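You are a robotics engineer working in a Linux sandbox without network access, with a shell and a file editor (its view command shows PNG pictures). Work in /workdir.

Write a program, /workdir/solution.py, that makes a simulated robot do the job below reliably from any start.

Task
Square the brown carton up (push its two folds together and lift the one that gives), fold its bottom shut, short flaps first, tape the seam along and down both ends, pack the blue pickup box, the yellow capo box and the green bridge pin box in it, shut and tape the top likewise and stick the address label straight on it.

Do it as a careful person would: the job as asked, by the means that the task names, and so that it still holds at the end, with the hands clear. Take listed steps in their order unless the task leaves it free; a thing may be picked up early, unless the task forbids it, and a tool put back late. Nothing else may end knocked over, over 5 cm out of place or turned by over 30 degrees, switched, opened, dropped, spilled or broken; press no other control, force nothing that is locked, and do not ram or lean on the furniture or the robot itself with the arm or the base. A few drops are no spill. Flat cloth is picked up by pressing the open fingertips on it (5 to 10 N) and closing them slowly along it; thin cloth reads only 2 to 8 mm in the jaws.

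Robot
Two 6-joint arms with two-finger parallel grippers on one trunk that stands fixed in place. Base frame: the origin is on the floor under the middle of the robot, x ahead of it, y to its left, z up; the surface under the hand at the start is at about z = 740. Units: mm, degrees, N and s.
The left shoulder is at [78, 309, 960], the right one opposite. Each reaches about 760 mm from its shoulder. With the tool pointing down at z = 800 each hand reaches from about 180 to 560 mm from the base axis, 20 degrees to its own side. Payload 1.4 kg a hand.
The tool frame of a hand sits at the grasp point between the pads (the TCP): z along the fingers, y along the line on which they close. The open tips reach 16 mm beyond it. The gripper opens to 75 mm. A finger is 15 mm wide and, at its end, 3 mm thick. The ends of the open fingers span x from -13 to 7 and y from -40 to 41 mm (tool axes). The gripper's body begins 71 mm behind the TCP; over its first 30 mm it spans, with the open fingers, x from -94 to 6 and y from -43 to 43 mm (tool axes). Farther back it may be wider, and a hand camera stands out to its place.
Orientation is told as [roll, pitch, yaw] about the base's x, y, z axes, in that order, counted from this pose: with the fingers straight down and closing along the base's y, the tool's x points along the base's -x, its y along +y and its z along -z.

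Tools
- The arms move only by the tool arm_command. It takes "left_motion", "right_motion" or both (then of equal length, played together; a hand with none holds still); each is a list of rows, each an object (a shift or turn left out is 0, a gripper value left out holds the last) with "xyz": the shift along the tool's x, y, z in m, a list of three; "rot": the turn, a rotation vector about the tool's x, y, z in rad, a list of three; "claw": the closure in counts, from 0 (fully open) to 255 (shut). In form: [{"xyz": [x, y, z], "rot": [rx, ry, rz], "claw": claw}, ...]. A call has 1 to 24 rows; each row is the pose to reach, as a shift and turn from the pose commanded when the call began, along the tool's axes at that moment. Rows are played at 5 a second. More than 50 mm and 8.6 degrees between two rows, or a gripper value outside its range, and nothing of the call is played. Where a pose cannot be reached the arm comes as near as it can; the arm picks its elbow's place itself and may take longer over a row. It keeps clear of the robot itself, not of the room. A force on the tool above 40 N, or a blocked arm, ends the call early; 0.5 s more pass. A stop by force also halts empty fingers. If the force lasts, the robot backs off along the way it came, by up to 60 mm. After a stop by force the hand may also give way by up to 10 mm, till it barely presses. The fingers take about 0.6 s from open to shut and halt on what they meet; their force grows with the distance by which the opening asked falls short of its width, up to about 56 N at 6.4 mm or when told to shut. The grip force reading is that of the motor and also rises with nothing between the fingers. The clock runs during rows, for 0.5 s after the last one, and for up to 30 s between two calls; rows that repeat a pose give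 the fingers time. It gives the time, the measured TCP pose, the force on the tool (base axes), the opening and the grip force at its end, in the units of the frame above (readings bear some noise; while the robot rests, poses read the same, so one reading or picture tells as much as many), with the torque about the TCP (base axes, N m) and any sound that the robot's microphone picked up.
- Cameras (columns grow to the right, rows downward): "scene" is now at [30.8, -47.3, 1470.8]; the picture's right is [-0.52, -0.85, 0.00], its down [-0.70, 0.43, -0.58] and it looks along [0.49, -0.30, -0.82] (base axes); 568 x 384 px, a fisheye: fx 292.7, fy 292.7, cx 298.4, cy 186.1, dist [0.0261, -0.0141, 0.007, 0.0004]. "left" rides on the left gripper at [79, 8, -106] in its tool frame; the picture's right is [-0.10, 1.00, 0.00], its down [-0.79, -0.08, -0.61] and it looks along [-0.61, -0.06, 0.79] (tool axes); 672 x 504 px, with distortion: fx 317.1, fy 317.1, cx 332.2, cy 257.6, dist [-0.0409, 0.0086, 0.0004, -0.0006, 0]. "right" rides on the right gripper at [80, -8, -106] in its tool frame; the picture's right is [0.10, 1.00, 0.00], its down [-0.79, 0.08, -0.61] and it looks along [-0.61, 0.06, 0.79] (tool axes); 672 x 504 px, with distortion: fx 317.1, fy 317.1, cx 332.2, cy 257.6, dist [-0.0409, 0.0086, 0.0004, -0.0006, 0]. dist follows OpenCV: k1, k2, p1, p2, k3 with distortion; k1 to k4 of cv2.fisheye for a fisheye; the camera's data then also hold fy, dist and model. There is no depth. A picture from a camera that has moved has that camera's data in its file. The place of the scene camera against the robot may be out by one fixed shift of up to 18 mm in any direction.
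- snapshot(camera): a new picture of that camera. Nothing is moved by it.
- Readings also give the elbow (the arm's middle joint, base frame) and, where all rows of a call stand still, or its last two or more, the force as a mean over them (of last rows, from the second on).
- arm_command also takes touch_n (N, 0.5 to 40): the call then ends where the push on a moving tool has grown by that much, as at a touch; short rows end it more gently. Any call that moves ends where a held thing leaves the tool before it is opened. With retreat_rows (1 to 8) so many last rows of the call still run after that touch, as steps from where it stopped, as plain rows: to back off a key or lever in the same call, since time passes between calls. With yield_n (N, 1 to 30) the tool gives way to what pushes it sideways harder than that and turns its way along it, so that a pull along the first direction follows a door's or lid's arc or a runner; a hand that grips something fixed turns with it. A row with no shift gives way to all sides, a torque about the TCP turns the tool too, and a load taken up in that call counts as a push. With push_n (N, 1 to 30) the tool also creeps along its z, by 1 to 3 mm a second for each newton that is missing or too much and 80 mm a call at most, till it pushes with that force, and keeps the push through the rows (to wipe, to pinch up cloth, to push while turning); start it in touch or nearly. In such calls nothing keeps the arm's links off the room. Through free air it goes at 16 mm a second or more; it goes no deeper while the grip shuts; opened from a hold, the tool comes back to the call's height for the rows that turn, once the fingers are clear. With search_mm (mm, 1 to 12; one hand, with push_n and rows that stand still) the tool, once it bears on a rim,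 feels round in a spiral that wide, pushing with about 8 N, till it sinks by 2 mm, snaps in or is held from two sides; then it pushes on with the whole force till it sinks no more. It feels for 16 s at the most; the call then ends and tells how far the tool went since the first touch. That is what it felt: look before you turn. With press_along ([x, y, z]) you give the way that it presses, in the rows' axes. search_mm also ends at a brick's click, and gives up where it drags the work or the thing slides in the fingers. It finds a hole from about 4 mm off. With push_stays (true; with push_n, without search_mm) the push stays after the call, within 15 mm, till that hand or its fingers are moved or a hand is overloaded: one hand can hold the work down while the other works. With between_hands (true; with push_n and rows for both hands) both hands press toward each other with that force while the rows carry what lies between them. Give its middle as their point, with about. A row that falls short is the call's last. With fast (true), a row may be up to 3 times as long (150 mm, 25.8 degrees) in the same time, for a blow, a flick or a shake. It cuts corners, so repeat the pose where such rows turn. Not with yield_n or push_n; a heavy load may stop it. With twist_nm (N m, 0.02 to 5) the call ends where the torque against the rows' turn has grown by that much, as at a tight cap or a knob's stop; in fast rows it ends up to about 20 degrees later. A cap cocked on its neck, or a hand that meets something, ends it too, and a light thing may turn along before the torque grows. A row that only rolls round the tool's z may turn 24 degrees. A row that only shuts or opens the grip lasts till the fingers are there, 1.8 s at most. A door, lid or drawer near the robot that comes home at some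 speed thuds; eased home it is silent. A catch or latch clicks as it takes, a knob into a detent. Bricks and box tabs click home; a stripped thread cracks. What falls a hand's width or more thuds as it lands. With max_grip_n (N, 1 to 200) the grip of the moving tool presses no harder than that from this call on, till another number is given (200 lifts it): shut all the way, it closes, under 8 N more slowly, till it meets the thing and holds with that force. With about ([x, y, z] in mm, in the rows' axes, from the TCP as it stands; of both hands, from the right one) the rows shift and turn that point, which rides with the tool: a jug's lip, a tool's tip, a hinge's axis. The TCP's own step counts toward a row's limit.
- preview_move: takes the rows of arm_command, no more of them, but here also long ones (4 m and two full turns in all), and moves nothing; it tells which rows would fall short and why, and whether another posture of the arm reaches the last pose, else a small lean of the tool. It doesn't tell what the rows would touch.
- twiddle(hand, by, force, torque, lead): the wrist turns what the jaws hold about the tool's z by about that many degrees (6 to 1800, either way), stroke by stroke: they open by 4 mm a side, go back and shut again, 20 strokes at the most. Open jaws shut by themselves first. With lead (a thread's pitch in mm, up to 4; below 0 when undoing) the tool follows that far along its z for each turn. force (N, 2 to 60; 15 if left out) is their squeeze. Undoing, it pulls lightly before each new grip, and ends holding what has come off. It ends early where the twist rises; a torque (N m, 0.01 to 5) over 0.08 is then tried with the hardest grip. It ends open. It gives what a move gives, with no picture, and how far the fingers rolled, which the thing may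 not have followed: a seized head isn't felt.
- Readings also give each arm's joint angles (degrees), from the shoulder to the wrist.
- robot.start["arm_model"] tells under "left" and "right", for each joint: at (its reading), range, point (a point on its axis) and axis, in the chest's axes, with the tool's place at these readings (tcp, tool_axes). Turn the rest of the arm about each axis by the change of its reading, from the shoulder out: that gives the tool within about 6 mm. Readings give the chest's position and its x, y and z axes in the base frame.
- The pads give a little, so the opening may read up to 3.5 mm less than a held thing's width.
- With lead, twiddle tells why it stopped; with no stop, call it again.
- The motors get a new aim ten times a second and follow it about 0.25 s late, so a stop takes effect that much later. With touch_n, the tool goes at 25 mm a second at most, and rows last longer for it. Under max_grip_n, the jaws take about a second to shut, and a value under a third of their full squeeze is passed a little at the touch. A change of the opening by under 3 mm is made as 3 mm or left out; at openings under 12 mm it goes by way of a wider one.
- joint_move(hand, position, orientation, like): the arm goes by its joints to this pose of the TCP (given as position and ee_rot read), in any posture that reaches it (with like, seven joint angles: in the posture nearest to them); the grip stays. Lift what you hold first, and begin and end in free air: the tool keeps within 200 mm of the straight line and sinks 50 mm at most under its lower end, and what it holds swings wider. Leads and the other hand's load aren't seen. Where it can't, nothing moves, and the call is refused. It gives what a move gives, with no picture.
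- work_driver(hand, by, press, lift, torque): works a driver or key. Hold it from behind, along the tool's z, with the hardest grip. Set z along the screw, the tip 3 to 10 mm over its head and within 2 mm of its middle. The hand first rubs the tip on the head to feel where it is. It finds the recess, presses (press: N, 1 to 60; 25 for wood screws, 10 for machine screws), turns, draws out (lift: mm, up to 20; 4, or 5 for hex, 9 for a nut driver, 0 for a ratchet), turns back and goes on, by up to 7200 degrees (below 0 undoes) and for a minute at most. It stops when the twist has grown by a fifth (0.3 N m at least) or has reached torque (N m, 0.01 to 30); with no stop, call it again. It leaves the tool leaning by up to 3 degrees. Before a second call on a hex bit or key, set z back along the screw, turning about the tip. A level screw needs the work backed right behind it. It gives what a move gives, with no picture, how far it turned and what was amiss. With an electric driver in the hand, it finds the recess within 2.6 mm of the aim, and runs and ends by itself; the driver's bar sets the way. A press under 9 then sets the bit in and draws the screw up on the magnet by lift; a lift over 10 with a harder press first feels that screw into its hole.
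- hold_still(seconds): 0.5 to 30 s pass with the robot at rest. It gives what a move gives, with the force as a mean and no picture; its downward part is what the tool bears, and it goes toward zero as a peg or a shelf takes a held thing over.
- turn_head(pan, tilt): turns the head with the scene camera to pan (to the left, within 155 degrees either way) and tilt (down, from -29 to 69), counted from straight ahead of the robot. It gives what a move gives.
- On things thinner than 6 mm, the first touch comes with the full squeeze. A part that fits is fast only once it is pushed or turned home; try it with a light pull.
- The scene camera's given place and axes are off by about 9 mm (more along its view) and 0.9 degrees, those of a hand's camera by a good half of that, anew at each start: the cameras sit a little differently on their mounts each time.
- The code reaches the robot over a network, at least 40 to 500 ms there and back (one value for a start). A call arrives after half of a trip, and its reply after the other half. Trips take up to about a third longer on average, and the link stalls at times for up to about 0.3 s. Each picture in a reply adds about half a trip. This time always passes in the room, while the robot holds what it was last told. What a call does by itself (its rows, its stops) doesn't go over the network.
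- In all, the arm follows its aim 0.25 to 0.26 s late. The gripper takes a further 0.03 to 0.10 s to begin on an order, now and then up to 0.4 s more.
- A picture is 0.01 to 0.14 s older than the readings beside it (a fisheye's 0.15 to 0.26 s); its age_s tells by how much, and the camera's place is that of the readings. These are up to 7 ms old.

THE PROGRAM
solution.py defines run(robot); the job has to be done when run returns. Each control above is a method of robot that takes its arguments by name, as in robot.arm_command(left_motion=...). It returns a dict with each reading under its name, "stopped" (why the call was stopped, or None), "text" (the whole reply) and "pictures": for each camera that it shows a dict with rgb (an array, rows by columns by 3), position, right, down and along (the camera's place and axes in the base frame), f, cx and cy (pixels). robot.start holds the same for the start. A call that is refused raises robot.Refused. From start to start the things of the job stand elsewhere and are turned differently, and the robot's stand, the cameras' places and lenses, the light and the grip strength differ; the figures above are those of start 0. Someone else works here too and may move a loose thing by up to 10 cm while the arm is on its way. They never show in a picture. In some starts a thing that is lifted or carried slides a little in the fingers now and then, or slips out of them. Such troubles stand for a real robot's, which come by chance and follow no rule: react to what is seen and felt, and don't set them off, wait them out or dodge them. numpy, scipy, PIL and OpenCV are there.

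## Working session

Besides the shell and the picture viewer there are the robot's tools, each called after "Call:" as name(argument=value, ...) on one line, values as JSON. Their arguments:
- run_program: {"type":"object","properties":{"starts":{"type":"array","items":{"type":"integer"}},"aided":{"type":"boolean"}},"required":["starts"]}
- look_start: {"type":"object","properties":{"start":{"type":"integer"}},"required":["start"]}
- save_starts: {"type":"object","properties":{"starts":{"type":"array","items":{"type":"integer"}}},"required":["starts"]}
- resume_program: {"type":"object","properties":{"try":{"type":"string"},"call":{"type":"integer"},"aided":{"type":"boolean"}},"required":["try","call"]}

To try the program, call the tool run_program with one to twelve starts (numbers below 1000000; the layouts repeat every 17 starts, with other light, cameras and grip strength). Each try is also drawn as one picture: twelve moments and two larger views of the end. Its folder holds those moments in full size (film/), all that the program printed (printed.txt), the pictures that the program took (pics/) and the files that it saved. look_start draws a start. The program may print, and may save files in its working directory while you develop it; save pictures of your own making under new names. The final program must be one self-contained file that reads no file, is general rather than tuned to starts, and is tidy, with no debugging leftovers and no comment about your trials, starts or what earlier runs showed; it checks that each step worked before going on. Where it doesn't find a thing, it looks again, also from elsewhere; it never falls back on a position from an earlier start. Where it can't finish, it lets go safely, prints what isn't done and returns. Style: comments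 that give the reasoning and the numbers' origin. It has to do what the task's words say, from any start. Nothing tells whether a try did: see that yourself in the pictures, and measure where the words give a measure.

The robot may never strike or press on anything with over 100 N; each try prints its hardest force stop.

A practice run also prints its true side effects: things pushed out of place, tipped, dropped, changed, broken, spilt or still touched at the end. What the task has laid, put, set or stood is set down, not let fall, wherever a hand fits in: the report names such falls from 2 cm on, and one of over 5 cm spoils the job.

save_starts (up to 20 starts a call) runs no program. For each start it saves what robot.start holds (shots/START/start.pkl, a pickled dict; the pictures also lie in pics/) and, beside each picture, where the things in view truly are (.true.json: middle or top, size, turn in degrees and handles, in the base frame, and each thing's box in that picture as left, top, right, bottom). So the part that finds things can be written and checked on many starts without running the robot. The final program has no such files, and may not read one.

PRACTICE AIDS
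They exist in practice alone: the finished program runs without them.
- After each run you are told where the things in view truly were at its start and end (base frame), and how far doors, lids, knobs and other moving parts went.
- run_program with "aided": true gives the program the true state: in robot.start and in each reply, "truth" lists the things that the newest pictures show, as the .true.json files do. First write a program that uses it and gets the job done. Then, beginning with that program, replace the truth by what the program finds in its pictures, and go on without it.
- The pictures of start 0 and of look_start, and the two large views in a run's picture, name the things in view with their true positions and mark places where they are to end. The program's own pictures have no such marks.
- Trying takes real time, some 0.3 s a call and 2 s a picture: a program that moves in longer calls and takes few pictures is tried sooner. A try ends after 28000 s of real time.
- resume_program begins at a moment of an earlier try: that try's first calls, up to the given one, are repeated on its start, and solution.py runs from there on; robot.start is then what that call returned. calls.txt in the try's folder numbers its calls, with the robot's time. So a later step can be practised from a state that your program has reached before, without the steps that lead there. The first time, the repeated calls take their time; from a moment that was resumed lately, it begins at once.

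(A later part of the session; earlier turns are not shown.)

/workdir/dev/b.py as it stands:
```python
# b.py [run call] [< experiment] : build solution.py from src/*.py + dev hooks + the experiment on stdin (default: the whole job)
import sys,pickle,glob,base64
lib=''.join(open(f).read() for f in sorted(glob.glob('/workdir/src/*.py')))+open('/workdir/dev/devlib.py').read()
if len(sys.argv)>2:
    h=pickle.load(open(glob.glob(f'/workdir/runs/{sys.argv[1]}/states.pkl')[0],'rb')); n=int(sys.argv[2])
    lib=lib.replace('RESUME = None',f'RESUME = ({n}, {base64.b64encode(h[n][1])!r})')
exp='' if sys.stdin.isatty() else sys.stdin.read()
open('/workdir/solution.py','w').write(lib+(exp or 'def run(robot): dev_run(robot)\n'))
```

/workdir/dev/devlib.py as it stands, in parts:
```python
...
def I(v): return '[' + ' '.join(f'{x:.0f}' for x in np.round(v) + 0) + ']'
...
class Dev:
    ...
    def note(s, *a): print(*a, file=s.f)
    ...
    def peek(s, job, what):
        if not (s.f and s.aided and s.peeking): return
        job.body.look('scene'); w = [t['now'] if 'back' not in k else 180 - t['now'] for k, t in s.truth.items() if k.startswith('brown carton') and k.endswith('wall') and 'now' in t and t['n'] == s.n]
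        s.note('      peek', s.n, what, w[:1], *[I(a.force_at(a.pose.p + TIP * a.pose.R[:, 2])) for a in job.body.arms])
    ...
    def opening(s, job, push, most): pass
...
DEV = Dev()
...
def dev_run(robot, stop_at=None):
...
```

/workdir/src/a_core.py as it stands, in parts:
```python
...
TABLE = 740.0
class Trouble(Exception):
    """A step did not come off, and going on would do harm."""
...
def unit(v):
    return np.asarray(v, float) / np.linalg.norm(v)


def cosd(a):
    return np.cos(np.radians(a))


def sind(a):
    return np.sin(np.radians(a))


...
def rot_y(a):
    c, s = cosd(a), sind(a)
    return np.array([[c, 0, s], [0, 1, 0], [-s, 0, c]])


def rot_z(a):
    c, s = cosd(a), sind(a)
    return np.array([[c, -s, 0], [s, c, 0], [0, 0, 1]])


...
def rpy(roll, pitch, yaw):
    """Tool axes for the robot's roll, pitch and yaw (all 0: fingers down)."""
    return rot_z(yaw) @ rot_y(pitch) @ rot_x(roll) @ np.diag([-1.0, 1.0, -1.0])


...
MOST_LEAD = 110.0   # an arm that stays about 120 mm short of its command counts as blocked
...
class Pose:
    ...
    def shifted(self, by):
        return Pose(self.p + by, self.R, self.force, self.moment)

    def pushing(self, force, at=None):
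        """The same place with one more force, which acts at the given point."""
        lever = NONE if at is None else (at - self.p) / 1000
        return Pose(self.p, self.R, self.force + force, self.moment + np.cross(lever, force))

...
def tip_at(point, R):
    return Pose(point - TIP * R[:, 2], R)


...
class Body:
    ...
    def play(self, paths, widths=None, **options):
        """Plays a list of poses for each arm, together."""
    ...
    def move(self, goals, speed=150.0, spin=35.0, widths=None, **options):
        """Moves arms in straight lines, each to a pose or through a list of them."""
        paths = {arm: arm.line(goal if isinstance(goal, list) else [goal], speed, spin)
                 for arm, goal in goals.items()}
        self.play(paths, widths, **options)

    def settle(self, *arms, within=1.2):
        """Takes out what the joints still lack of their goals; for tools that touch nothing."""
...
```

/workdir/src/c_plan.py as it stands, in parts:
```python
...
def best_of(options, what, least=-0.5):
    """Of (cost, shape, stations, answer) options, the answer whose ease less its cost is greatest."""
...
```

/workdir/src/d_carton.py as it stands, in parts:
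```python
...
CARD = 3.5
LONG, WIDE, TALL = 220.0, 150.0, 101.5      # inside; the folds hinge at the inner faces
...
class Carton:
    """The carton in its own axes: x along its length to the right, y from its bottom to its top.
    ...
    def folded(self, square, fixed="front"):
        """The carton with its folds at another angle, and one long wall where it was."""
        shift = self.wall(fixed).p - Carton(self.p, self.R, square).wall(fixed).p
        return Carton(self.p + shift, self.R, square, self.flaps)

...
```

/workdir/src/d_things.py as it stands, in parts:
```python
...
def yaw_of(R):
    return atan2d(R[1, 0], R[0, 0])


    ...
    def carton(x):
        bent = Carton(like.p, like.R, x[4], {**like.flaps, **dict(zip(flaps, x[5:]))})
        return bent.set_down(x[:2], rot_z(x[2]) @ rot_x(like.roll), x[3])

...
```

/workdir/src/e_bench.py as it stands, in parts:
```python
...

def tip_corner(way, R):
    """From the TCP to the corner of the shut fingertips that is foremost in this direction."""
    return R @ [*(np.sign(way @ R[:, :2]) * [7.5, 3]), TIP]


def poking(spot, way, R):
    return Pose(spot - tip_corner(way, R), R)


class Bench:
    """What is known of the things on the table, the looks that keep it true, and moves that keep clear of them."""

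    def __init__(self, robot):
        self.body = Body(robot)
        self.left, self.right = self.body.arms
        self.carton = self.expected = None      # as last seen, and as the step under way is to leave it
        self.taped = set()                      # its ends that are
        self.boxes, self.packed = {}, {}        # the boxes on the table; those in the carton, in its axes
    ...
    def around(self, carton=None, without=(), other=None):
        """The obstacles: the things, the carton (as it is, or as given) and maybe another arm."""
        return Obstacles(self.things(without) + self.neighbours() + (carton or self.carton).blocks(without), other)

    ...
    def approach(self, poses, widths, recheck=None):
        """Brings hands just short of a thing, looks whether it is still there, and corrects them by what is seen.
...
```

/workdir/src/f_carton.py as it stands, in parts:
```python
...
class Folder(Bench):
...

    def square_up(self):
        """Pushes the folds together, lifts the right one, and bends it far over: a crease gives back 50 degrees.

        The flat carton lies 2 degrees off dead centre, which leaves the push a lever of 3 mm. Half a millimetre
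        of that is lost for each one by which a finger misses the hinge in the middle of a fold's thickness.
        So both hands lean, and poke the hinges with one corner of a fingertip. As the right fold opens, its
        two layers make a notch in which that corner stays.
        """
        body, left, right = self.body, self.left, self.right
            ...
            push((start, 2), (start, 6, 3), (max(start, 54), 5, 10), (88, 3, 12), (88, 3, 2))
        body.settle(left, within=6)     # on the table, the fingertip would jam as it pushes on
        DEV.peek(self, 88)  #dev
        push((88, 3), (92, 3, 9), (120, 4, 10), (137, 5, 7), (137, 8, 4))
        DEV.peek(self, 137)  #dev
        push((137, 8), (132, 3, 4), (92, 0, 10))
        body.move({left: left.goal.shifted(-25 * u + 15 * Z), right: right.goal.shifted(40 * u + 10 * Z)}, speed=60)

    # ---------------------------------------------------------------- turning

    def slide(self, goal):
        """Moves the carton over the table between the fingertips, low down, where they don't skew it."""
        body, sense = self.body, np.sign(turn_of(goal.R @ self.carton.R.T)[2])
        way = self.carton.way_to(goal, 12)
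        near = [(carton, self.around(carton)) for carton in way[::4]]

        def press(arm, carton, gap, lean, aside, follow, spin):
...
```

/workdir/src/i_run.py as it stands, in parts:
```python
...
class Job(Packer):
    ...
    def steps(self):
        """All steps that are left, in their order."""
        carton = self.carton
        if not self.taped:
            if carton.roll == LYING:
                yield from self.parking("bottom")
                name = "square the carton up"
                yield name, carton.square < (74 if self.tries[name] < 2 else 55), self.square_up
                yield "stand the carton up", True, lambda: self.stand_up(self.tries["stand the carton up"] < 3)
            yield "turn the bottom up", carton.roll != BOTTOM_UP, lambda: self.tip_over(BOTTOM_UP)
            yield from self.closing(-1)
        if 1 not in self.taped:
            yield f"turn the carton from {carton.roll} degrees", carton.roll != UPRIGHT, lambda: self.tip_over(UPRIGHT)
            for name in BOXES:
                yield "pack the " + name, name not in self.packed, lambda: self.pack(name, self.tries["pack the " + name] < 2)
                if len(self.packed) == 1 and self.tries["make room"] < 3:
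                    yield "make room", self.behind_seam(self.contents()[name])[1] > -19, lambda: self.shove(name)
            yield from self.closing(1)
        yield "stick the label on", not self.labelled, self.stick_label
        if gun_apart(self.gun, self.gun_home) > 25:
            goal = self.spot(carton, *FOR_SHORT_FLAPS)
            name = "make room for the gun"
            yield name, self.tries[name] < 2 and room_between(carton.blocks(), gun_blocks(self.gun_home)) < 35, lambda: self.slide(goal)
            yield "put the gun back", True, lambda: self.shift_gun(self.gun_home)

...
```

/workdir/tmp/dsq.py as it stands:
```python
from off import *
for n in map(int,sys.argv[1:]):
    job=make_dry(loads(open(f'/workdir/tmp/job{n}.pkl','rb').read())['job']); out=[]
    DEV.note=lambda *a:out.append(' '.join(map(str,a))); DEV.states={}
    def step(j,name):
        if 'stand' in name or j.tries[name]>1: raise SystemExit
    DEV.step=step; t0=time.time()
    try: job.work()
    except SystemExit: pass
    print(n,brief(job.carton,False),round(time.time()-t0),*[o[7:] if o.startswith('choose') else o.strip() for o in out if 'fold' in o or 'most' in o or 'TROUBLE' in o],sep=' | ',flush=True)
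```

```bash
cd /workdir; for s in 0 8 10 11 7; do echo "--- $s"; sed -n '/square the carton up #1/,$p' runs/093_start$s/log.txt | grep -v route | cut -c1-150 | head -26; done
```

```text
--- 0
== 71 square the carton up #1 (142 s)
choose push the left fold 0.64 [25, 33] 
choose push the right fold 0.86 [25, 38] 
recheck 0.89 [ 1.3 -0.9 -0.8]
   78 close [338 -218 748] y-73 r0 sq2  | err [-1 -1 1] [0 0 0] sq0 
    table -0.2
    most 20.0 z 0.0
    (11, 12, 1) ahead 9.3 [-3 2 2] [-6 11 2]
      peek 95 12 [10.1] [5 -14 -11] [-3 9 0]
    (11, 14, 2) ahead 10.7 [-2 2 2] [-6 12 2]
      peek 97 14 [10.6] [5 -16 -11] [-4 11 0]
    (11, 16, 2) ahead 11.9 [-2 1 3] [-6 12 2]
      peek 99 16 [10.8] [6 -17 -10] [-4 13 0]
    (11, 19, 2) ahead 13.6 [-2 0 3] [-7 13 3]
      peek 101 19 [11.1] [7 -20 -10] [-5 15 0]
    (11, 12, 3) ahead 10.1 [-2 2 2] [-6 11 4]
    (22, 16, 4) ahead 13.2 [-2 0 2] [-9 12 5]
    (36, 11, 2) ahead 9.4 [-2 1 2] [-8 9 1]
    (88, 3, 2) ahead 5.7 [1 -1 -2] [-3 3 0]
      peek 106 88 [93.6] [0 -1 2] [0 2 -3]
    (137, 8, 4) ahead -14.5 [-5 5 -18] [2 -8 11]
      peek 109 137 [135.0] [2 -5 3] [0 6 -16]
    (92, 0, 10) ahead 4.2 [-2 -1 -6] [-2 3 0]
carton 0.92 [ 345.7 -234.7  818.8] 0
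box blue pickup box [100.  52.  36.] [303.   90.4  32.8   0.3] 0.88
box yellow capo box [95. 48. 28.] [439.5 107.7 107.8  -0.4] 0.8
--- 8
== 68 square the carton up #1 (145 s)
choose push the left fold 0.64 [0, 33] 
choose push the right fold 0.84 [0, 28] 
recheck 0.83 [-2.1 -0.1  0.7]
   75 close [322 -313 748] y-78 r0 sq2  | err [-2 0 2] [0 0 1] sq0 
    table -1.9
    most 14.3 z -0.6
    (11, 12, 1) ahead 11.2 [-2 4 2] [-7 15 0]
      peek 91 12 [2.0] [3 -14 -10] [-2 10 -1]
    (11, 14, 2) ahead 12.6 [-2 3 3] [-7 15 2]
      peek 93 14 [2.0] [4 -15 -9] [-2 12 -1]
    (11, 12, 3) ahead 11.2 [-1 1 2] [-5 12 3]
    (22, 16, 4) ahead 9.1 [1 -2 3] [-4 7 0]
    (36, 11, 2) ahead -3.3 [0 -1 2] [-1 -4 1]
    (np.float64(2.0920775213369396), 0, 4) ahead -0.2 [0 0 2] [1 0 2]
97 TROUBLE the carton does not open
carton 0.98 [ 328.7 -316.8  748.8] 0
box blue pickup box [100.  52.  36.] [262.7  -2.4 148.8   0.6] 0.92
box yellow capo box [95. 48. 28.] [424.9  61.9  36.   -0.8] 0.87
box green bridge pin box [70. 42. 26.] [389.5 -53.8 174.8  -0.3] 0.9
gun [ 363.5 -625.4    4.7    3.4] 0.85
label [554.4  28.9 -91.5  -0.7] 0.98
   113 watch [329 -317 749] y-78 r0 sq3  | err [-1 -1 2] [0 0 0] sq1 
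dry spot 0.01 [417 -236 865] y-88 r90 sq90 
dry spot 0.77 [381 -245 865] y-65 r90 sq90 
dry gun spot (array([0., 0., 0.]), np.float64(0.0)) 0.0
--- 10
== 71 square the carton up #1 (140 s)
choose push the left fold -0.03 [-42, 38] station 1/4 room 36 q[24 70 56 25 63 36] gap -4 to 4 [535 48 755] by [-20 20 -27 0]
choose push the right fold 0.85 [-42, 38] 
recheck 0.9 [-3.4  1.9  2.2]
   78 close [499 -231 750] y-113 r0 sq3  | err [-3 1 4] [0 0 0] sq1 
    table 0.8
    most 15.5 z 2.4
    (11, 12, 1) ahead 92.8 [-43 -41 -1] [6 39 18]
92 TROUBLE a finger has slipped off its fold
carton 0.37 [ 505.4 -249.   746. ] 0
carton 0.3 [ 509.4 -228.8  817.4] 0
carton 0.95 [ 494.  -288.2  748.5] 0
box blue pickup box [100.  52.  36.] [406.3  70.2 117.6  -0.2] 0.86
box yellow capo box [95. 48. 28.] [537.3  47.  124.4  -0.4] 0.87
box green bridge pin box [70. 42. 26.] [639.2  36.7  70.2  -0.8] 0.86
gun [ 531.8 -555.8   22.     3.7] 0.87
label [726.7  22.1 -95.5   0.5] 0.98
   107 watch [494 -288 749] y-104 r0 sq3  | err [0 0 2] [0 0 0] sq1 
dry spot 0.09 [429 -230 865] y-87 r90 sq90 
dry spot 0.4 [465 -215 865] y-54 r90 sq90 
dry gun spot (array([ -0., -30.,   0.]), np.float64(3.0)) 0.1
== 107 square the carton up #2 (172 s)
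END stop
--- 11
== 68 square the carton up #1 (138 s)
choose push the left fold 0.77 [0, 38] 
choose push the right fold 0.84 [0, 28] 
recheck 0.93 [ 1.2 -1.8 -1.1]
   75 close [388 -237 747] y-86 r0 sq2  | err [1 0 0] [0 0 1] sq0 
    table -2.0
    most 16.4 z -1.6
    (11, 12, 1) ahead 10.7 [-1 3 0] [-6 14 -1]
      peek 92 12 [2.0] [2 -13 -8] [-1 10 1]
    (11, 14, 2) ahead 12.2 [-1 3 0] [-6 15 -1]
      peek 94 14 [2.0] [2 -15 -8] [-1 11 1]
    (11, 16, 2) ahead 13.4 [-1 2 1] [-6 15 0]
      peek 96 16 [2.0] [2 -17 -8] [-2 13 1]
    (11, 12, 3) ahead 11.3 [-1 3 0] [-5 14 0]
    (22, 16, 4) ahead 8.5 [-1 2 1] [-4 10 0]
    (36, 11, 2) ahead -4.7 [-1 3 0] [-2 -2 -2]
    (np.float64(2.4549006100245987), 0, 4) ahead 2.7 [2 3 1] [-4 6 -4]
100 TROUBLE the carton does not open
carton 0.95 [ 390.9 -220.3  747.4] 0
box blue pickup box [100.  52.  36.] [258.   77.7 110.5  -1. ] 0.85
box yellow capo box [95. 48. 28.] [409.7  67.  135.7  -0.3] 0.89
box green bridge pin box [70. 42. 26.] [450.7 185.5 127.9  -0.1] 0.83
gun [ 364.8 -544.5    9.6    2.4] 0.94
label [581.2  92.4 -85.5   0.7] 0.98
   116 watch [391 -220 747] y-86 r0 sq3  | err [1 0 1] [0 0 0] sq1 
dry spot 0.01 [417 -236 865] y-88 r90 sq90 
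--- 7
== 66 square the carton up #1 (146 s)
choose push the left fold 0.99 [0, 44] 
choose push the right fold 0.86 [0, 28] 
recheck 0.89 [3.1 0.5 0.2]
   73 close [531 -249 747] y-90 r0 sq1  | err [1 1 1] [0 0 1] sq-1 
    table -1.9
    most 16.3 z -2.3
    (11, 12, 1) ahead 14.9 [-2 -3 3] [0 12 0]
      peek 90 12 [2.0] [1 -12 -7] [-1 10 0]
    (11, 14, 2) ahead 16.2 [-1 -4 3] [0 12 1]
      peek 92 14 [2.0] [1 -14 -7] [-1 12 0]
    (11, 16, 2) ahead 17.9 [-1 -5 3] [1 13 2]
      peek 94 16 [2.0] [1 -15 -7] [-1 14 -1]
    (11, 12, 3) ahead 14.7 [1 -4 3] [1 10 2]
    (22, 16, 4) ahead 13.0 [0 -6 3] [-3 7 -2]
    (36, 11, 2) ahead -1.9 [2 -5 2] [-3 -6 -5]
    (np.float64(2.0), 0, 4) ahead 2.8 [4 -3 2] [2 0 2]
98 TROUBLE the carton does not open
carton 0.97 [ 535.  -254.7  746.1] 0
box blue pickup box [100.  52.  36.] [391.8 131.3  88.5   0.7] 0.83
box yellow capo box [95. 48. 28.] [533.1 128.9  -4.3  -0.6] 0.91
box green bridge pin box [70. 42. 26.] [628.9  41.9  79.6  -1.9] 0.81
gun [ 493.7 -566.2   23.1    3.4] 0.9
label [725.3  49.2 -90.2  -1.4] 0.98
   114 watch [535 -255 746] y-90 r0 sq1  | err [0 0 0] [0 0 0] sq-1 
dry spot 0.17 [441 -224 865] y-86 r90 sq90 
```

```bash
cd /workdir; export OMP_NUM_THREADS=1 OPENBLAS_NUM_THREADS=1; cat > tmp/ed1.py <<'E'
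import re
p='src/f_carton.py'; s=open(p).read()
a=s.index('    def square_up(self):'); b=s.index('    # ---------------------------------------------------------------- turning')
new='''    def square_up(self, higher):
        """Pushes the folds together, lifts the right one, and bends it far over: a crease gives back 50 degrees.

        The flat carton lies 2 degrees off dead centre, which leaves the push a lever of 3 mm. Half a millimetre
        of that is lost for each one by which a finger misses the hinge in the middle of a fold's thickness.
        So both hands lean, and poke the hinges with one corner of a fingertip, while the fingers' heel on the
        table sets its height. As the right fold opens, its layers make a notch in which that corner stays.
        """
        body, left, right = self.body, self.left, self.right
        level = rot_z(yaw_of(self.carton.R))
        u, flat = level[:, 0], self.carton.square < 4.5
        start, deeper = (2, 0) if flat else (min(self.carton.square, 80), 7)    # once open, it yields to any push

        def at(angle):
            """The carton on its way up; it is pushed to the right to make room for the left hand."""
            return Carton(np.r_[self.carton.p[:2], TABLE + CARD] + np.interp(angle, (88, 92), (0, 85)) * u, level, angle)

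        def jaws(roll, R):
            """The opening of the right jaws that brings the upper fingertip to the height of the hinge."""
            return flat * ((CARD + WIDE * sind(2) + higher) / (sind(roll) * R[2, 2]) - 6)

        def hold(angle, force, y, roll, R):
            out, up = (np.interp(angle, (70, 88), span) for span in ((0, 4), (0, 25)))
            spot = at(angle).at(-LONG / 2 - out, y, up)
            down = np.interp(angle, (55, 70), (7, 0)) * (force > 0)     # planted on the table, it stands firm
            return poking(spot, u, R @ rpy(-np.interp(angle, (88, 92), (roll, 57)), 0, 0)).pushing(force * u - down * Z, spot)

        def lead(angle, force, y, roll, R):
            spot = at(angle).at(LONG / 2 + WIDE * cosd(angle) + deeper, y, WIDE * sind(angle) - deeper)
            along = unit(at(angle).at(-LONG / 2, y) - spot) - np.interp(angle, (100, 150), (0, 1)) * Z
            down = np.interp(angle, (2, 4, 20, 50), (2.5, 0, 0, 2)) * (force > 0)
            tilt = rpy(np.interp(angle, (20, 60), (roll if flat else 18, 3)), 0, 0)
            return poking(spot, -u, R @ tilt, jaws(roll, R)).pushing(force * unit(along) - down * Z, spot)

        near, best = {a: self.around(at(a)) for a in (2, 46, 88, 92, 135)}, {}
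        for arm, pose, stages in ((left, hold, ((46, 20, 88), (92, 6, 92))), (right, lead, ((46, 8, 46), (88, 5, 88), (92, 5, 92), (135, 8, 135)))):
            shape, options = self.shape(arm, 9 * (arm is right)), []
            # Yawed outward and pitched forward, a fingertip leads with its near corner, which is the lower one.
            for y, roll, pitch, yaw in itertools.product((best[left][0],) if best else (0, -25, 25, -42, 42),
                                                         (38, 42) if best else (33, 38, 44), (0, 8, 16, 24), (8, 18, 28, 38)):
                way = (y, roll, level @ rot_z(90 - arm.side * yaw) @ rot_y(-pitch))
                stations = [(pose(start, 0, *way).shifted(8 * arm.side * u + 25 * Z), near[2]), (pose(start, 20, *way), near[2])]
                stations += [(pose(angle, force, *way), near[state]) for angle, force, state in stages]
                options.append((abs(y) / 300 + pitch / 100 + yaw / 150 + abs(roll - 40) / 50, shape, stations, way))
            best[arm] = best_of(options, f"push the {arm.name} fold")

        def both(angle, force):
            return {left: hold(angle, force, *best[left]), right: lead(angle, force, *best[right])}

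        def beside(up):
            return {arm: pose.shifted((5 + deeper) * arm.side * u + up * Z) for arm, pose in both(start, 0).items()}

        def push(*steps):
            """Goes through (angle, force) steps, each but the first with the number of rows that it takes.

            Tells by how much the hands have come nearer to each other than they were meant to.
            """
            rows = [both(*row) for a, b in zip(steps, steps[1:]) for row in np.linspace(a[:2], b[:2], b[2] + 1)[1:]]
            body.play({arm: [row[arm] for row in rows] for arm in body.arms})
            ahead = sum((arm.goal.p - arm.pose.p) @ u * arm.side for arm in body.arms)
            DEV.note('   ', steps[-1], 'ahead', round(ahead, 1), *[I(arm.pose.p - arm.goal.p) for arm in body.arms], right.width)  #dev
            if ahead > 35:
                raise Trouble("a finger has slipped off its fold")
            return ahead

        self.approach(lambda: beside(25), {left: 0, right: jaws(*best[right][1:])})
        self.expected = at(92).folded(85)
        body.move(beside(4), speed=30)
        body.settle(left, right, within=2)
        body.move({left: beside(-2)[left].pushing(-5 * Z), right: beside(-2)[right].pushing(-2 * Z * flat)}, speed=15)
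        DEV.note('    landed', *[(arm.pose.p - arm.goal.p - 2 * Z).round(1) for arm in body.arms], right.width)  #dev
        if flat:
            most = min(22, *(10 * MOST_LEAD / arm.lead(pose) for arm, pose in both(2, 10).items()))     # what the softer arm can give
            push((2, 1), (2, 9, 6), (2, 9, 2))
            shut = push((2, 9), (4, 10, 3), (11, 11, 5), (11, 11, 1))
            DEV.opening(self, push, most)  #dev
            push((11, 11), (13, most, 6), (13, most, 2), (22, 14, 4))
            if push((22, 14), (36, 10, 5), (36, 10, 2)) < shut - 8:     # open so far, it is 16 mm shorter
                push((36, 10), (4, 8, 10), (2, 0, 4))
                raise Trouble("the carton does not open")
            push((36, 10), (54, 6, 6), (88, 3, 12), (88, 3, 2))
        else:
            push((start, 1), (start, np.interp(start, (10, 50), (11, 5)), 5), (max(start, 54), 5, 14), (88, 3, 12), (88, 3, 2))
        body.settle(left, within=6)     # on the table, the fingertip would jam as it pushes on
        DEV.peek(self, 88)  #dev
        push((88, 3), (92, 3, 9), (120, 4, 10), (134, 5, 7), (134, 7, 3))
        DEV.peek(self, 137)  #dev
        push((134, 7), (130, 3, 4), (92, 0, 10))
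        body.move({left: left.goal.shifted(-25 * u + 15 * Z), right: right.goal.shifted(40 * u + 10 * Z)}, speed=60)

'''
s=s[:a]+new+s[b:]
open(p,'w').write(s)
p='src/e_bench.py'; s=open(p).read()
a=s.index('def tip_corner'); b=s.index('class Bench:')
s=s[:a]+'''def poking(spot, way, R, width=0):
    """The pose at which the fingertips' foremost corner, going this way, is at the spot."""
    return tip_at(spot - R[:, :2] @ (np.sign(way @ R[:, :2]) * [7.5, 3 + width / 2]), R)


'''+s[b:]
open(p,'w').write(s)
p='src/i_run.py'; s=open(p).read()
s=s.replace("else 55), self.square_up","else 55), lambda: self.square_up((0, 0, 1.3, -1.3, 0)[self.tries[name]])")
open(p,'w').write(s)
E
python3 tmp/ed1.py; (dev/py tmp/dsq.py 0 1 2 3 4 5 6 7 16 > tmp/d0.txt 2>&1 & dev/py tmp/dsq.py 8 9 10 11 12 13 14 15 > tmp/d1.txt 2>&1; wait); cat tmp/d0.txt tmp/d1.txt | grep -v letting | cut -c1-330
```

```text
0 | [345 -233 818] y-73 r0 sq85  | 2 | push the left fold 0.64 [25, 33]  | push the right fold 0.86 [25, 38] 
1 | [358 -283 747] y-93 r0 sq2  | 2 | push the left fold 0.99 [0, 44]  | push the right fold -0.87 [0, 38] station 1/6 room 37 q[-50 38 118 15 48 -24] gap -9 to 9 [377 -594 771] by [-64 -31 -45 0] | 0 TROUBLE no way to push the right fold
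2 | [421 -169 748] y-89 r0 sq2  | 2 | push the left fold 0.89 [0, 44]  | push the right fold -0.99 [0, 38] station 1/6 room 39 q[-26 32 133 -15 57 8] gap -10 to 9 [414 -485 771] by [-64 -31 -45 0] | 0 TROUBLE no way to push the right fold
3 | [378 -178 818] y-76 r0 sq85  | 3 | push the left fold 0.75 [-25, 38]  | push the right fold 0.81 [-25, 38] 
4 | [368 -114 818] y-89 r0 sq85  | 5 | push the left fold 0.64 [42, 33]  | push the right fold 0.89 [42, 38] 
5 | [358 -105 818] y-80 r0 sq85  | 3 | push the left fold 0.7 [25, 38]  | push the right fold 0.87 [25, 42] 
6 | [496 -182 748] y-91 r0 sq3  | 2 | push the left fold 0.99 [-25, 44]  | push the right fold -1.8 [-25, 38] station 1/6 room 40 q[-25 37 124 -16 57 13] gap -14 to 9 [441 -492 773] by [-36 -38 -62 0] | 0 TROUBLE no way to push the right fold
7 | [530 -249 747] y-90 r0 sq1  | 2 | push the left fold 0.99 [0, 44]  | push the right fold -1.82 [0, 38] station 1/6 room 43 q[-29 51 94 5 58 10] gap -14 to 9 [483 -566 771] by [-36 -38 -62 0] | 0 TROUBLE no way to push the right fold
16 | [468 -178 818] y-79 r0 sq85  | 2 | push the left fold 0.99 [25, 44]  | push the right fold 0.83 [25, 38] 
8 | [325 -312 749] y-78 r0 sq2  | 2 | push the left fold 0.64 [0, 33]  | push the right fold -2.73 [0, 38] station 1/6 room -5 q[-41 68 60 75 62 -53] gap -20 to 9 [328 -621 771] by [-6 -33 -82 14] | 0 TROUBLE no way to push the right fold
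9 | [291 -287 818] y-92 r0 sq85  | 3 | push the left fold 0.81 [0, 38]  | push the right fold 0.85 [0, 42] 
10 | [499 -248 818] y-113 r0 sq85  | 3 | push the left fold 0.09 [-42, 38] station 1/4 room 33 q[24 71 53 27 63 35] gap -3 to 4 [539 47 754] by [7 26 -45 0] | push the right fold 0.87 [-42, 42] 
11 | [388 -236 748] y-86 r0 sq2  | 2 | push the left fold 0.81 [-25, 38]  | push the right fold -2.27 [-25, 38] station 1/6 room 36 q[-42 32 129 -1 48 -9] gap -17 to 9 [351 -541 771] by [-6 -33 -82 14] | 0 TROUBLE no way to push the right fold
12 | [448 -159 818] y-80 r0 sq85  | 3 | push the left fold 0.77 [-42, 38]  | push the right fold 0.87 [-42, 42] 
13 | [403 -245 818] y-91 r0 sq85  | 2 | push the left fold 0.99 [-25, 44]  | push the right fold 0.87 [-25, 42] 
14 | [348 -273 818] y-90 r0 sq85  | 3 | push the left fold 0.73 [0, 38]  | push the right fold 0.87 [0, 42] 
15 | [462 -215 818] y-87 r0 sq85  | 3 | push the left fold 0.58 [-25, 38]  | push the right fold 0.86 [-25, 38] 
```

```bash
cd /workdir; cat src/g_tape.py; cat src/d_gun.py
```

```text
# ------------------------------------------------------------------ taping

def shifted_gun(gun, by, degrees):
    """The lying gun, shifted, and turned about its middle."""
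    R = rot_z(degrees) @ gun.R
    return Pose(gun.p + by + (gun.R - R) @ GUN_MIDDLE, R)


def gun_offset(gun, goal):
    return goal.p + goal.R @ GUN_MIDDLE - gun.p - gun.R @ GUN_MIDDLE, wrap(yaw_of(goal.R) - yaw_of(gun.R))


def gun_apart(gun, goal):
    """How far the gun is from the goal, in mm; a degree counts as two."""
    shift, degrees = gun_offset(gun, goal)
    return max(np.linalg.norm(shift[:2]), 2 * abs(degrees))


def tape_shown(views, carton, others):
    """Which share of its right leg, of the seam and of its left leg shows tape; 1 for a part that is hidden.

    The tape has the hue of the bare card beside it, but twice its saturation; seen very slantwise, 1.25 times.
    """
    edge, shares = LONG / 2 + CARD + np.pi / 2 * ROLLER, []
    for first, last in ((-edge - 32, -edge - 5), (-LONG / 2 + 5, LONG / 2 - 5), (edge + 6, edge + 33)):
        line = np.array([roller + (ROLLER - 1) * press for roller, press in (on_seam(carton, s) for s in np.arange(first, last, 5))])
        spots = line[:, None] + np.array([-12, 0, 12, -50, 50])[:, None] * np.cross(carton.way, Z)
        shown, taped = np.zeros((2, len(line)), bool)
        for view in views:
            seen, saturation = view.sees(spots, carton.blocks() + others), sample(view.colours[1], view.pixels(spots))
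            if seen[:, 3:].sum() > 3:
                shown |= seen[:, :3].all(1)
                taped |= seen[:, :3].all(1) & (saturation[:, :3].mean(1) > 1.14 * np.median(saturation[:, 3:][seen[:, 3:]]))
        shares.append(taped[shown].mean() if shown.sum() > 2 else 1.0)
        DEV.note('      tape', shown.sum(), taped.sum())  #dev
    return shares


class Taper(Folder):
    """The steps with the tape gun."""

    def recheck_gun(self, views):
        gun = find_gun(views, self.carton.blocks(), self.gun)
        if not gun or np.linalg.norm(gun_offset(self.gun, gun)[0]) > 20:
            raise Trouble("the gun is not where it was")
        self.gun = gun
        DEV.watched(self, 'gun')  #dev

    def at_handle(self, gun, up=0.0):
        """The right hand's pose for taking the gun, with the camera toward its head: only so can the wrist stand it up."""
        return wielding(gun_in_tool(SLANT), gun.p + up * Z, gun.R)

    def gun_room(self, gun):
        return min(self.right.room(self.at_handle(gun, up)) for up in (0, 80))

    def gun_spot(self):
        """A place for the gun that is out of the carton's way, and at which the wrist can turn round to take it."""
        upright = self.carton.folded(90).placed(0, 0, 0, UPRIGHT)
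        cartons = [self.carton, self.spot_for_long_flaps(upright, ["gun"]), self.spot(upright, *FOR_TAPE, without=["gun"])]
        near, spots = self.things(["gun"]) + [carton.wall(side) for carton in cartons for side in carton.SIDES], []
        for dx, dy in itertools.product(range(-180, 91, 30), range(-150, 61, 30)):
            turned = (shifted_gun(self.gun, np.array([dx, dy, 0]), degrees) for degrees in range(0, 100, 3))
            spots += itertools.islice((gun for gun in turned if self.gun_room(gun) > (3 if dx == dy == 0 and gun_apart(gun, self.gun) < 1 else 8)), 1)

        def cost(gun):
            return (gun_apart(self.gun, gun) / 300 + max(0, 50 - room_between(gun_blocks(gun), near)) / 30 +
                    max(0, 10 - room_between(gun_blocks(gun), self.neighbours())) / 8 +
                    max(0, self.front + 75 - (gun.p + gun.R @ GUN_MIDDLE)[0]) / 10)
        if not spots:
            raise Unreachable("no way to take the gun")
        DEV.note('dry', 'gun spot', gun_offset(self.gun, min(spots, key=cost)), round(min(map(cost, spots)), 2))  #dev
        return min(spots, key=cost)

    def shift_gun(self, goal):
        """Drags the gun over the table by its handle, with the camera toward the robot."""
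        body, arm = self.body, self.right

        def grasp(t, up, along, pitch):
            shift, degrees = gun_offset(self.gun, goal)
            gun = shifted_gun(self.gun, t * shift * [1, 1, 0], t * degrees)
            return Pose(gun.p + gun.R @ [along, *HANDLE[1:]] + up * Z, gun.R @ rpy(0, pitch, 0))

        shape, free = self.shape(arm, 50), self.around(without=["gun"])
        beside = [Obstacles(gun_blocks(gun)[1:]) for gun in (self.gun, goal)]
        how = best_of([((-200 - how[0]) / 150 + abs(how[1] + 15) / 100, shape,
                        [(grasp(t, up, *how), around) for t in (0, 1) for up in (0, 60) for around in (free, beside[t])], how)
                       for how in itertools.product((-200, -215, -235), (0, -8, -15, -25, -35))], "drag the gun")
        self.approach(lambda: {arm: grasp(0, 60, *how)}, {arm: 50}, self.recheck_gun)
        body.move({arm: grasp(0, 0, *how)}, speed=50)
        self.seize(arm, "gun", 16, 27)
        body.move({arm: [grasp(t, 0, *how).pushing(2 * Z) for t in np.linspace(0, 1, 6)] + [grasp(1, 0, *how)]}, speed=50, spin=20)
        body.settle(arm, within=3)
        body.grip({arm: 50})
        body.move({arm: grasp(1, 60, *how)}, speed=80)
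        self.gun = goal

    def hold_gun(self, held):
        self.held, arm = held, self.right
        arm.load = np.column_stack([held.p + GUN_BALLS[:, :3] @ held.R.T, GUN_BALLS[:, 3]])
        arm.weight, arm.weight_at = GUN_WEIGHT, held.p + held.R @ GUN_MIDDLE

    def take_gun(self):
        body, arm = self.body, self.right
        self.approach(lambda: {arm: self.at_handle(self.gun, 70)}, {arm: 60}, self.recheck_gun)
        body.move({arm: self.at_handle(self.gun)}, speed=50)
        body.settle(arm, within=2)
        self.seize(arm, "gun", 16, 27)
        self.hold_gun(gun_in_tool(SLANT))
        DEV.in_hand(self, 'taken')  #dev
        body.move({arm: [self.at_handle(self.gun, up) for up in (0, 80)]}, speed=60)

    def put_gun_down(self):
        body, arm = self.body, self.right
        grasp = wielding(self.held, self.gun.p, self.gun.R)
        self.travel({arm: grasp.shifted(60 * Z)})
        DEV.in_hand(self, 'back')  #dev
        body.move({arm: [grasp.shifted(8 * Z)]}, speed=50)
        body.move({arm: [grasp, grasp.pushing(-arm.weight * Z, grasp.p + grasp.R @ arm.weight_at)]}, speed=15)
        arm.load, arm.weight, self.held = None, 0.0, None
        body.move({arm: grasp})
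        body.grip({arm: 55})
        body.move({arm: grasp.shifted(70 * Z)}, speed=80)

    def fingertips(self, s, w, above, force, lean, heading, roll):
        """The left hand's pose with its fingertips on the shut face, s mm along the seam and w mm behind it."""
        way = self.carton.way
        toward, tip = -rot_z(heading) @ way, self.carton.middle + s * way + w * np.cross(way, Z) + (FACE + above) * Z
        return touching(tip, -Z, leaning(toward, lean, -toward) @ rot_z(roll)).pushing(-force * Z, tip)

    def shut(self):
        return self.carton.bent({(side, self.carton.upper_end): 90 for side in Carton.SIDES})

    def hold_shut(self):
        """Presses both long flaps down with the left hand, a fingertip on each; the jaws close as they sink."""
        body, arm = self.body, self.left
        shape, around = self.shape(arm, OPEN), self.around(self.shut())
        lean = best_of([(lean / 100, shape, [(self.fingertips(60, 0, *step, lean, 0, 0), around) for step in ((70, 0), (0, 14))], lean)
                        for lean in (42, 46, 52, 60)], "hold the flaps shut")
        self.approach(lambda: {arm: self.fingertips(60, 0, 75, 0, lean, 0, 0)}, {arm: OPEN})
        for above, force, width in ((42, 0, OPEN), (25, 5, 62), (13, 8, 44), (3, 12, 28), (0, 14, 18)):
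            body.move({arm: self.fingertips(60, 0, above, force, lean, 0, 0)}, speed=30, widths={arm: width})
        DEV.watched(self, 'shut', arm)  #dev
        if abs(arm.pose.p[2] - arm.goal.p[2]) > 14:
            raise Trouble("the long flaps don't go down together")
        self.expected, self.carton = self.carton, self.shut()

    def rolling(self, s, lean, force, gap=0.0):
        roller, press = on_seam(self.carton, s)
        return wielding(self.held, roller - gap * press, gun_axes(self.carton.way, lean)).pushing(force * press, roller)

    def lay_strip(self):
        """Lays one strip: up the right end, along the seam and down the left end.

        The tape sticks under 4 N or more. On an edge that push would throw the soft arm off its way,
        so the roller goes round the edges just clear of them.
        """
        body, left, right = self.body, self.left, self.right
        top, edge = LONG / 2 + CARD - 10, LONG / 2 + CARD + np.pi / 2 * ROLLER
        wall, foot = edge + 12, edge + LEG
        aside = Pose([330, 380, 1080], rpy(0, -30, 10))

        def roll(*steps, speed=30):
            rows = right.line([self.rolling(*step) for step in steps], speed)
            body.play({right: rows, left: [hold.pushing(-0.6 * row.force * [1, 1, 0]) for row in rows]} if hold.force.any() else {right: rows})
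            DEV.rolled(self, steps[-1])  #dev

        def feel(s, lean):
            """Rests the roller on a face, too lightly to stick, and so learns where that face is."""
            body.settle(right)
            for _ in range(5):
                roll((s, lean, 0), (s, lean, 2), speed=15)
                roller, press = on_seam(self.carton, s)
                beyond = (right.pose.p + right.pose.R @ self.held.p - roller) @ press
                self.carton = self.carton.moved(self.carton.middle + beyond * press, self.carton.R)
                if abs(beyond) < 3:
                    return
            raise Trouble("the roller does not find the carton")

        def round_edge(first, last, leans):
            roll((first, leans[0], 0, 0), *[(s, lean, 0, 6) for s, lean in zip(np.linspace(first, last, 5), np.linspace(*leans, 5))])

        def let_go():
            body.move({left: [Pose(left.pose.p, left.goal.R), Pose(left.pose.p + 45 * unit(Z - left.goal.R[:, 2]), left.goal.R)]}, speed=60)

        self.travel({right: self.rolling(-foot, -5, 0, 50)}, exact=False)
        DEV.in_hand(self, 'upright')  #dev
        self.hold_shut()
        hold = left.goal
        body.move({right: self.rolling(-foot, -5, 0, 10)}, speed=60)
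        feel(-foot, -5)
        roll((-foot, -5, 6), (-wall, -5, 6))
        round_edge(-wall, -top, (-5, 0))
        feel(-top, 0)
        roll((-top, 0, 7), (0, 5, 7))
        # Half of the strip holds the flaps. The left hand makes room, and comes back behind the gun.
        let_go()
        last_leg = [self.rolling(s, 49, force) for s, force in ((top, 0), (wall, 6), (foot, 6))]
        shape, behind = self.shape(left, 0), self.around(other=(self.shape(right), *last_leg))
        how = best_of([(abs(how[0] - 50) / 300 + how[1] / 200 + how[2] / 100 + abs(how[3] + 30) / 300 + abs(how[4]) / 600, shape,
                        [(self.fingertips(*how[:2], above, force, *how[2:]), behind) for above, force in ((0, 13), (30, 0))], how)
                       for how in itertools.product((50, 85, 15), (32, 45, 58), (46, 54, 62, 75), range(-70, -9, 15), range(-90, 46, 45))],
                      "steady the carton")
        self.travel({left: aside}, {left: 0}, exact=False)
        hold = left.goal
        roll((top, 35, 7))
        roll((top, 35, 2), (top, 49, 1))
        self.travel({left: self.fingertips(*how[:2], 30, 0, *how[2:])})
        body.move({left: [self.fingertips(*how[:2], 0, force, *how[2:]) for force in (0, 14)]}, speed=25)
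        hold = left.goal
        round_edge(top, wall + 3, (49, 49))
        feel(wall + 3, 49)
        roll((wall + 3, 49, 5), (foot + 5, 49, 5))
        roll((foot + 5, 33, 5))     # below 41 degrees the blade bears on the wall, and cuts
        roll((foot + 5, 45, 0), (foot + 5, 45, 0, 10))
        let_go()
        self.travel({left: aside}, exact=False)
        body.move({right: self.rolling(foot, 30, 0, 35).shifted(90 * Z)}, speed=80)
        self.expected = None

    def tape(self):
        self.take_gun()
        self.lay_strip()
        self.put_gun_down()
        views, carton = self.watch(), self.carton
        end = carton.middle - LONG / 2 * carton.way
        views += self.look_from(self.right, [end - far * carton.way + [back, 0, up] for far, back, up in
                                             ((230, -40, 150), (200, -100, 160), (180, -160, 170), (160, -200, 200))], end)
        shares = tape_shown(views, self.shut(), self.things())
        DEV.note('tape', np.round(shares, 2).tolist(), collections.Counter(self.body.heard))  #dev
        if min(shares) > 0.7 and min(carton.flaps[side, carton.upper_end] for side in ("front", "back")) > 70:
            self.taped.add(carton.upper_end)
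            self.carton = self.shut()


# ---------------------------------------------------------------- the tape gun
# Its axes: the origin in the middle of the roller, x from the handle toward the head, y toward the
# blade, z along the roller to the open side, which is up where it lies.

ROLLER = 12.0
ROLL, ROLL_RADIUS = np.array([-102.5, 60.3, 0]), 52.5
HANDLE = np.array([-182.0, 32, -5])
SLANT = 10.0
GUN_WEIGHT, GUN_MIDDLE = 4.2, np.array([-120.0, 45, 0])
GUN_BALLS = np.array([[*ROLL[:2] + 28 * np.array([cosd(a), sind(a)]), 0, 28] for a in range(0, 360, 45)] +
                     [[-x, 32, 0, 15] for x in (160, 190, 250, 285)] + [[-45, 22, z, 14] for z in (-16, 14)] +
                     [[0, 0, z, 9] for z in (-18, 16)])


def gun_in_tool(slant):
    """The gun's pose in the frame of the tool that holds it, the camera toward its head."""
    R = (rot_z(180) @ rpy(0, slant, 0)).T
    return Pose(-R @ HANDLE, R)


def wielding(held, roller, R):
    """The tool's pose for a pose of the gun."""
    tool = R @ held.R.T
    return Pose(roller - tool @ held.p, tool)


def gun_axes(way, lean):
    """The gun upright on its way, the blade behind, the handle leaning ahead."""
    x, y = -sind(lean) * way - cosd(lean) * Z, -cosd(lean) * way + sind(lean) * Z
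    return np.column_stack([x, y, np.cross(x, y)])


def on_seam(carton, s):
    """The roller's middle, and the way that it presses, s mm along the tape from the middle of the seam."""
    way = carton.way
    flat, arc = LONG / 2 + CARD, np.pi / 2 * ROLLER
    bend = np.sign(s) * np.clip(90 * (abs(s) - flat) / arc, 0, 90)
    out = cosd(bend) * Z + sind(bend) * way
    return carton.middle + np.clip(s, -flat, flat) * way + (FACE - max(0, abs(s) - flat - arc)) * Z + ROLLER * out, -out


def gun_blocks(gun):
    """Blocks round the handle, the roll and the head of the lying gun."""
    return [Block(gun.p + gun.R @ [x, y, 1], gun.R @ rot_z(angle), size) for x, y, angle, size in (
        (-231, 32, 0, [126, 30, 40]), (-111, 65, 0, [88, 88, 58]), (-41, 15, -25, [115, 40, 58]))]
```

```bash
cd /workdir; export OMP_NUM_THREADS=1 OPENBLAS_NUM_THREADS=1; python3 - <<'E'
p='src/f_carton.py'; s=open(p).read()
s=s.replace("(38, 42) if best else (33, 38, 44), (0, 8, 16, 24)","(28, 33, 38, 43), (0, 8, 16, 24)")
open(p,'w').write(s)
E
(dev/py tmp/dsq.py 1 2 6 7 > tmp/d0.txt 2>&1 & dev/py tmp/dsq.py 8 10 11 > tmp/d1.txt 2>&1; wait); cat tmp/d0.txt tmp/d1.txt | grep -v letting | cut -c1-330
python3 dev/b.py <<'E'
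def opening(job, push, most):
    DEV.peek(job, 11); last = 11
    for f in (14, 18):
        if f > most: break
        push((11, last), (11, f, 2), (11, f, 2)); DEV.peek(job, f); last = f
    push((11, last), (11, 11, 3))
def run(robot):
    DEV.opening = opening; DEV.peeking = True
    dev_run(robot, lambda j, n: 'stand' in n or j.tries[n] > 2 and 'square' in n)
E
```

```text
1 | [357 -299 818] y-93 r0 sq85  | 2 | push the left fold 0.98 [0, 43]  | push the right fold 0.78 [0, 28] 
2 | [421 -186 818] y-89 r0 sq85  | 3 | push the left fold 0.88 [0, 43]  | push the right fold 0.58 [0, 28] 
6 | [496 -199 818] y-91 r0 sq85  | 2 | push the left fold 0.98 [-25, 43]  | push the right fold 0.01 [-25, 28] station 1/6 room 49 q[-21 34 124 -12 69 16] gap -4 to 9 [441 -492 773] by [-36 -38 -62 0]
7 | [530 -266 818] y-90 r0 sq85  | 3 | push the left fold 0.96 [0, 43]  | push the right fold 0.18 [0, 28] station 1/6 room 49 q[-26 52 87 16 64 1] gap -3 to 9 [483 -566 771] by [-6 -33 -82 14]
8 | [329 -328 818] y-78 r0 sq85  | 2 | push the left fold 0.64 [0, 33]  | push the right fold -0.15 [0, 28] station 1/6 room 49 q[-47 38 113 15 58 -22] gap -5 to 9 [328 -621 771] by [-6 -33 -82 14]
10 | [499 -248 818] y-113 r0 sq85  | 3 | push the left fold 0.09 [-42, 38] station 1/4 room 33 q[24 71 53 27 63 35] gap -3 to 4 [539 47 754] by [7 26 -45 0] | push the right fold 0.88 [-42, 43] 
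11 | [389 -253 818] y-86 r0 sq85  | 3 | push the left fold 0.81 [-25, 38]  | push the right fold 0.04 [-25, 28] station 1/6 room 39 q[-38 27 133 -4 59 -3] gap -3 to 9 [351 -541 771] by [-48 -24 -27 0]
```

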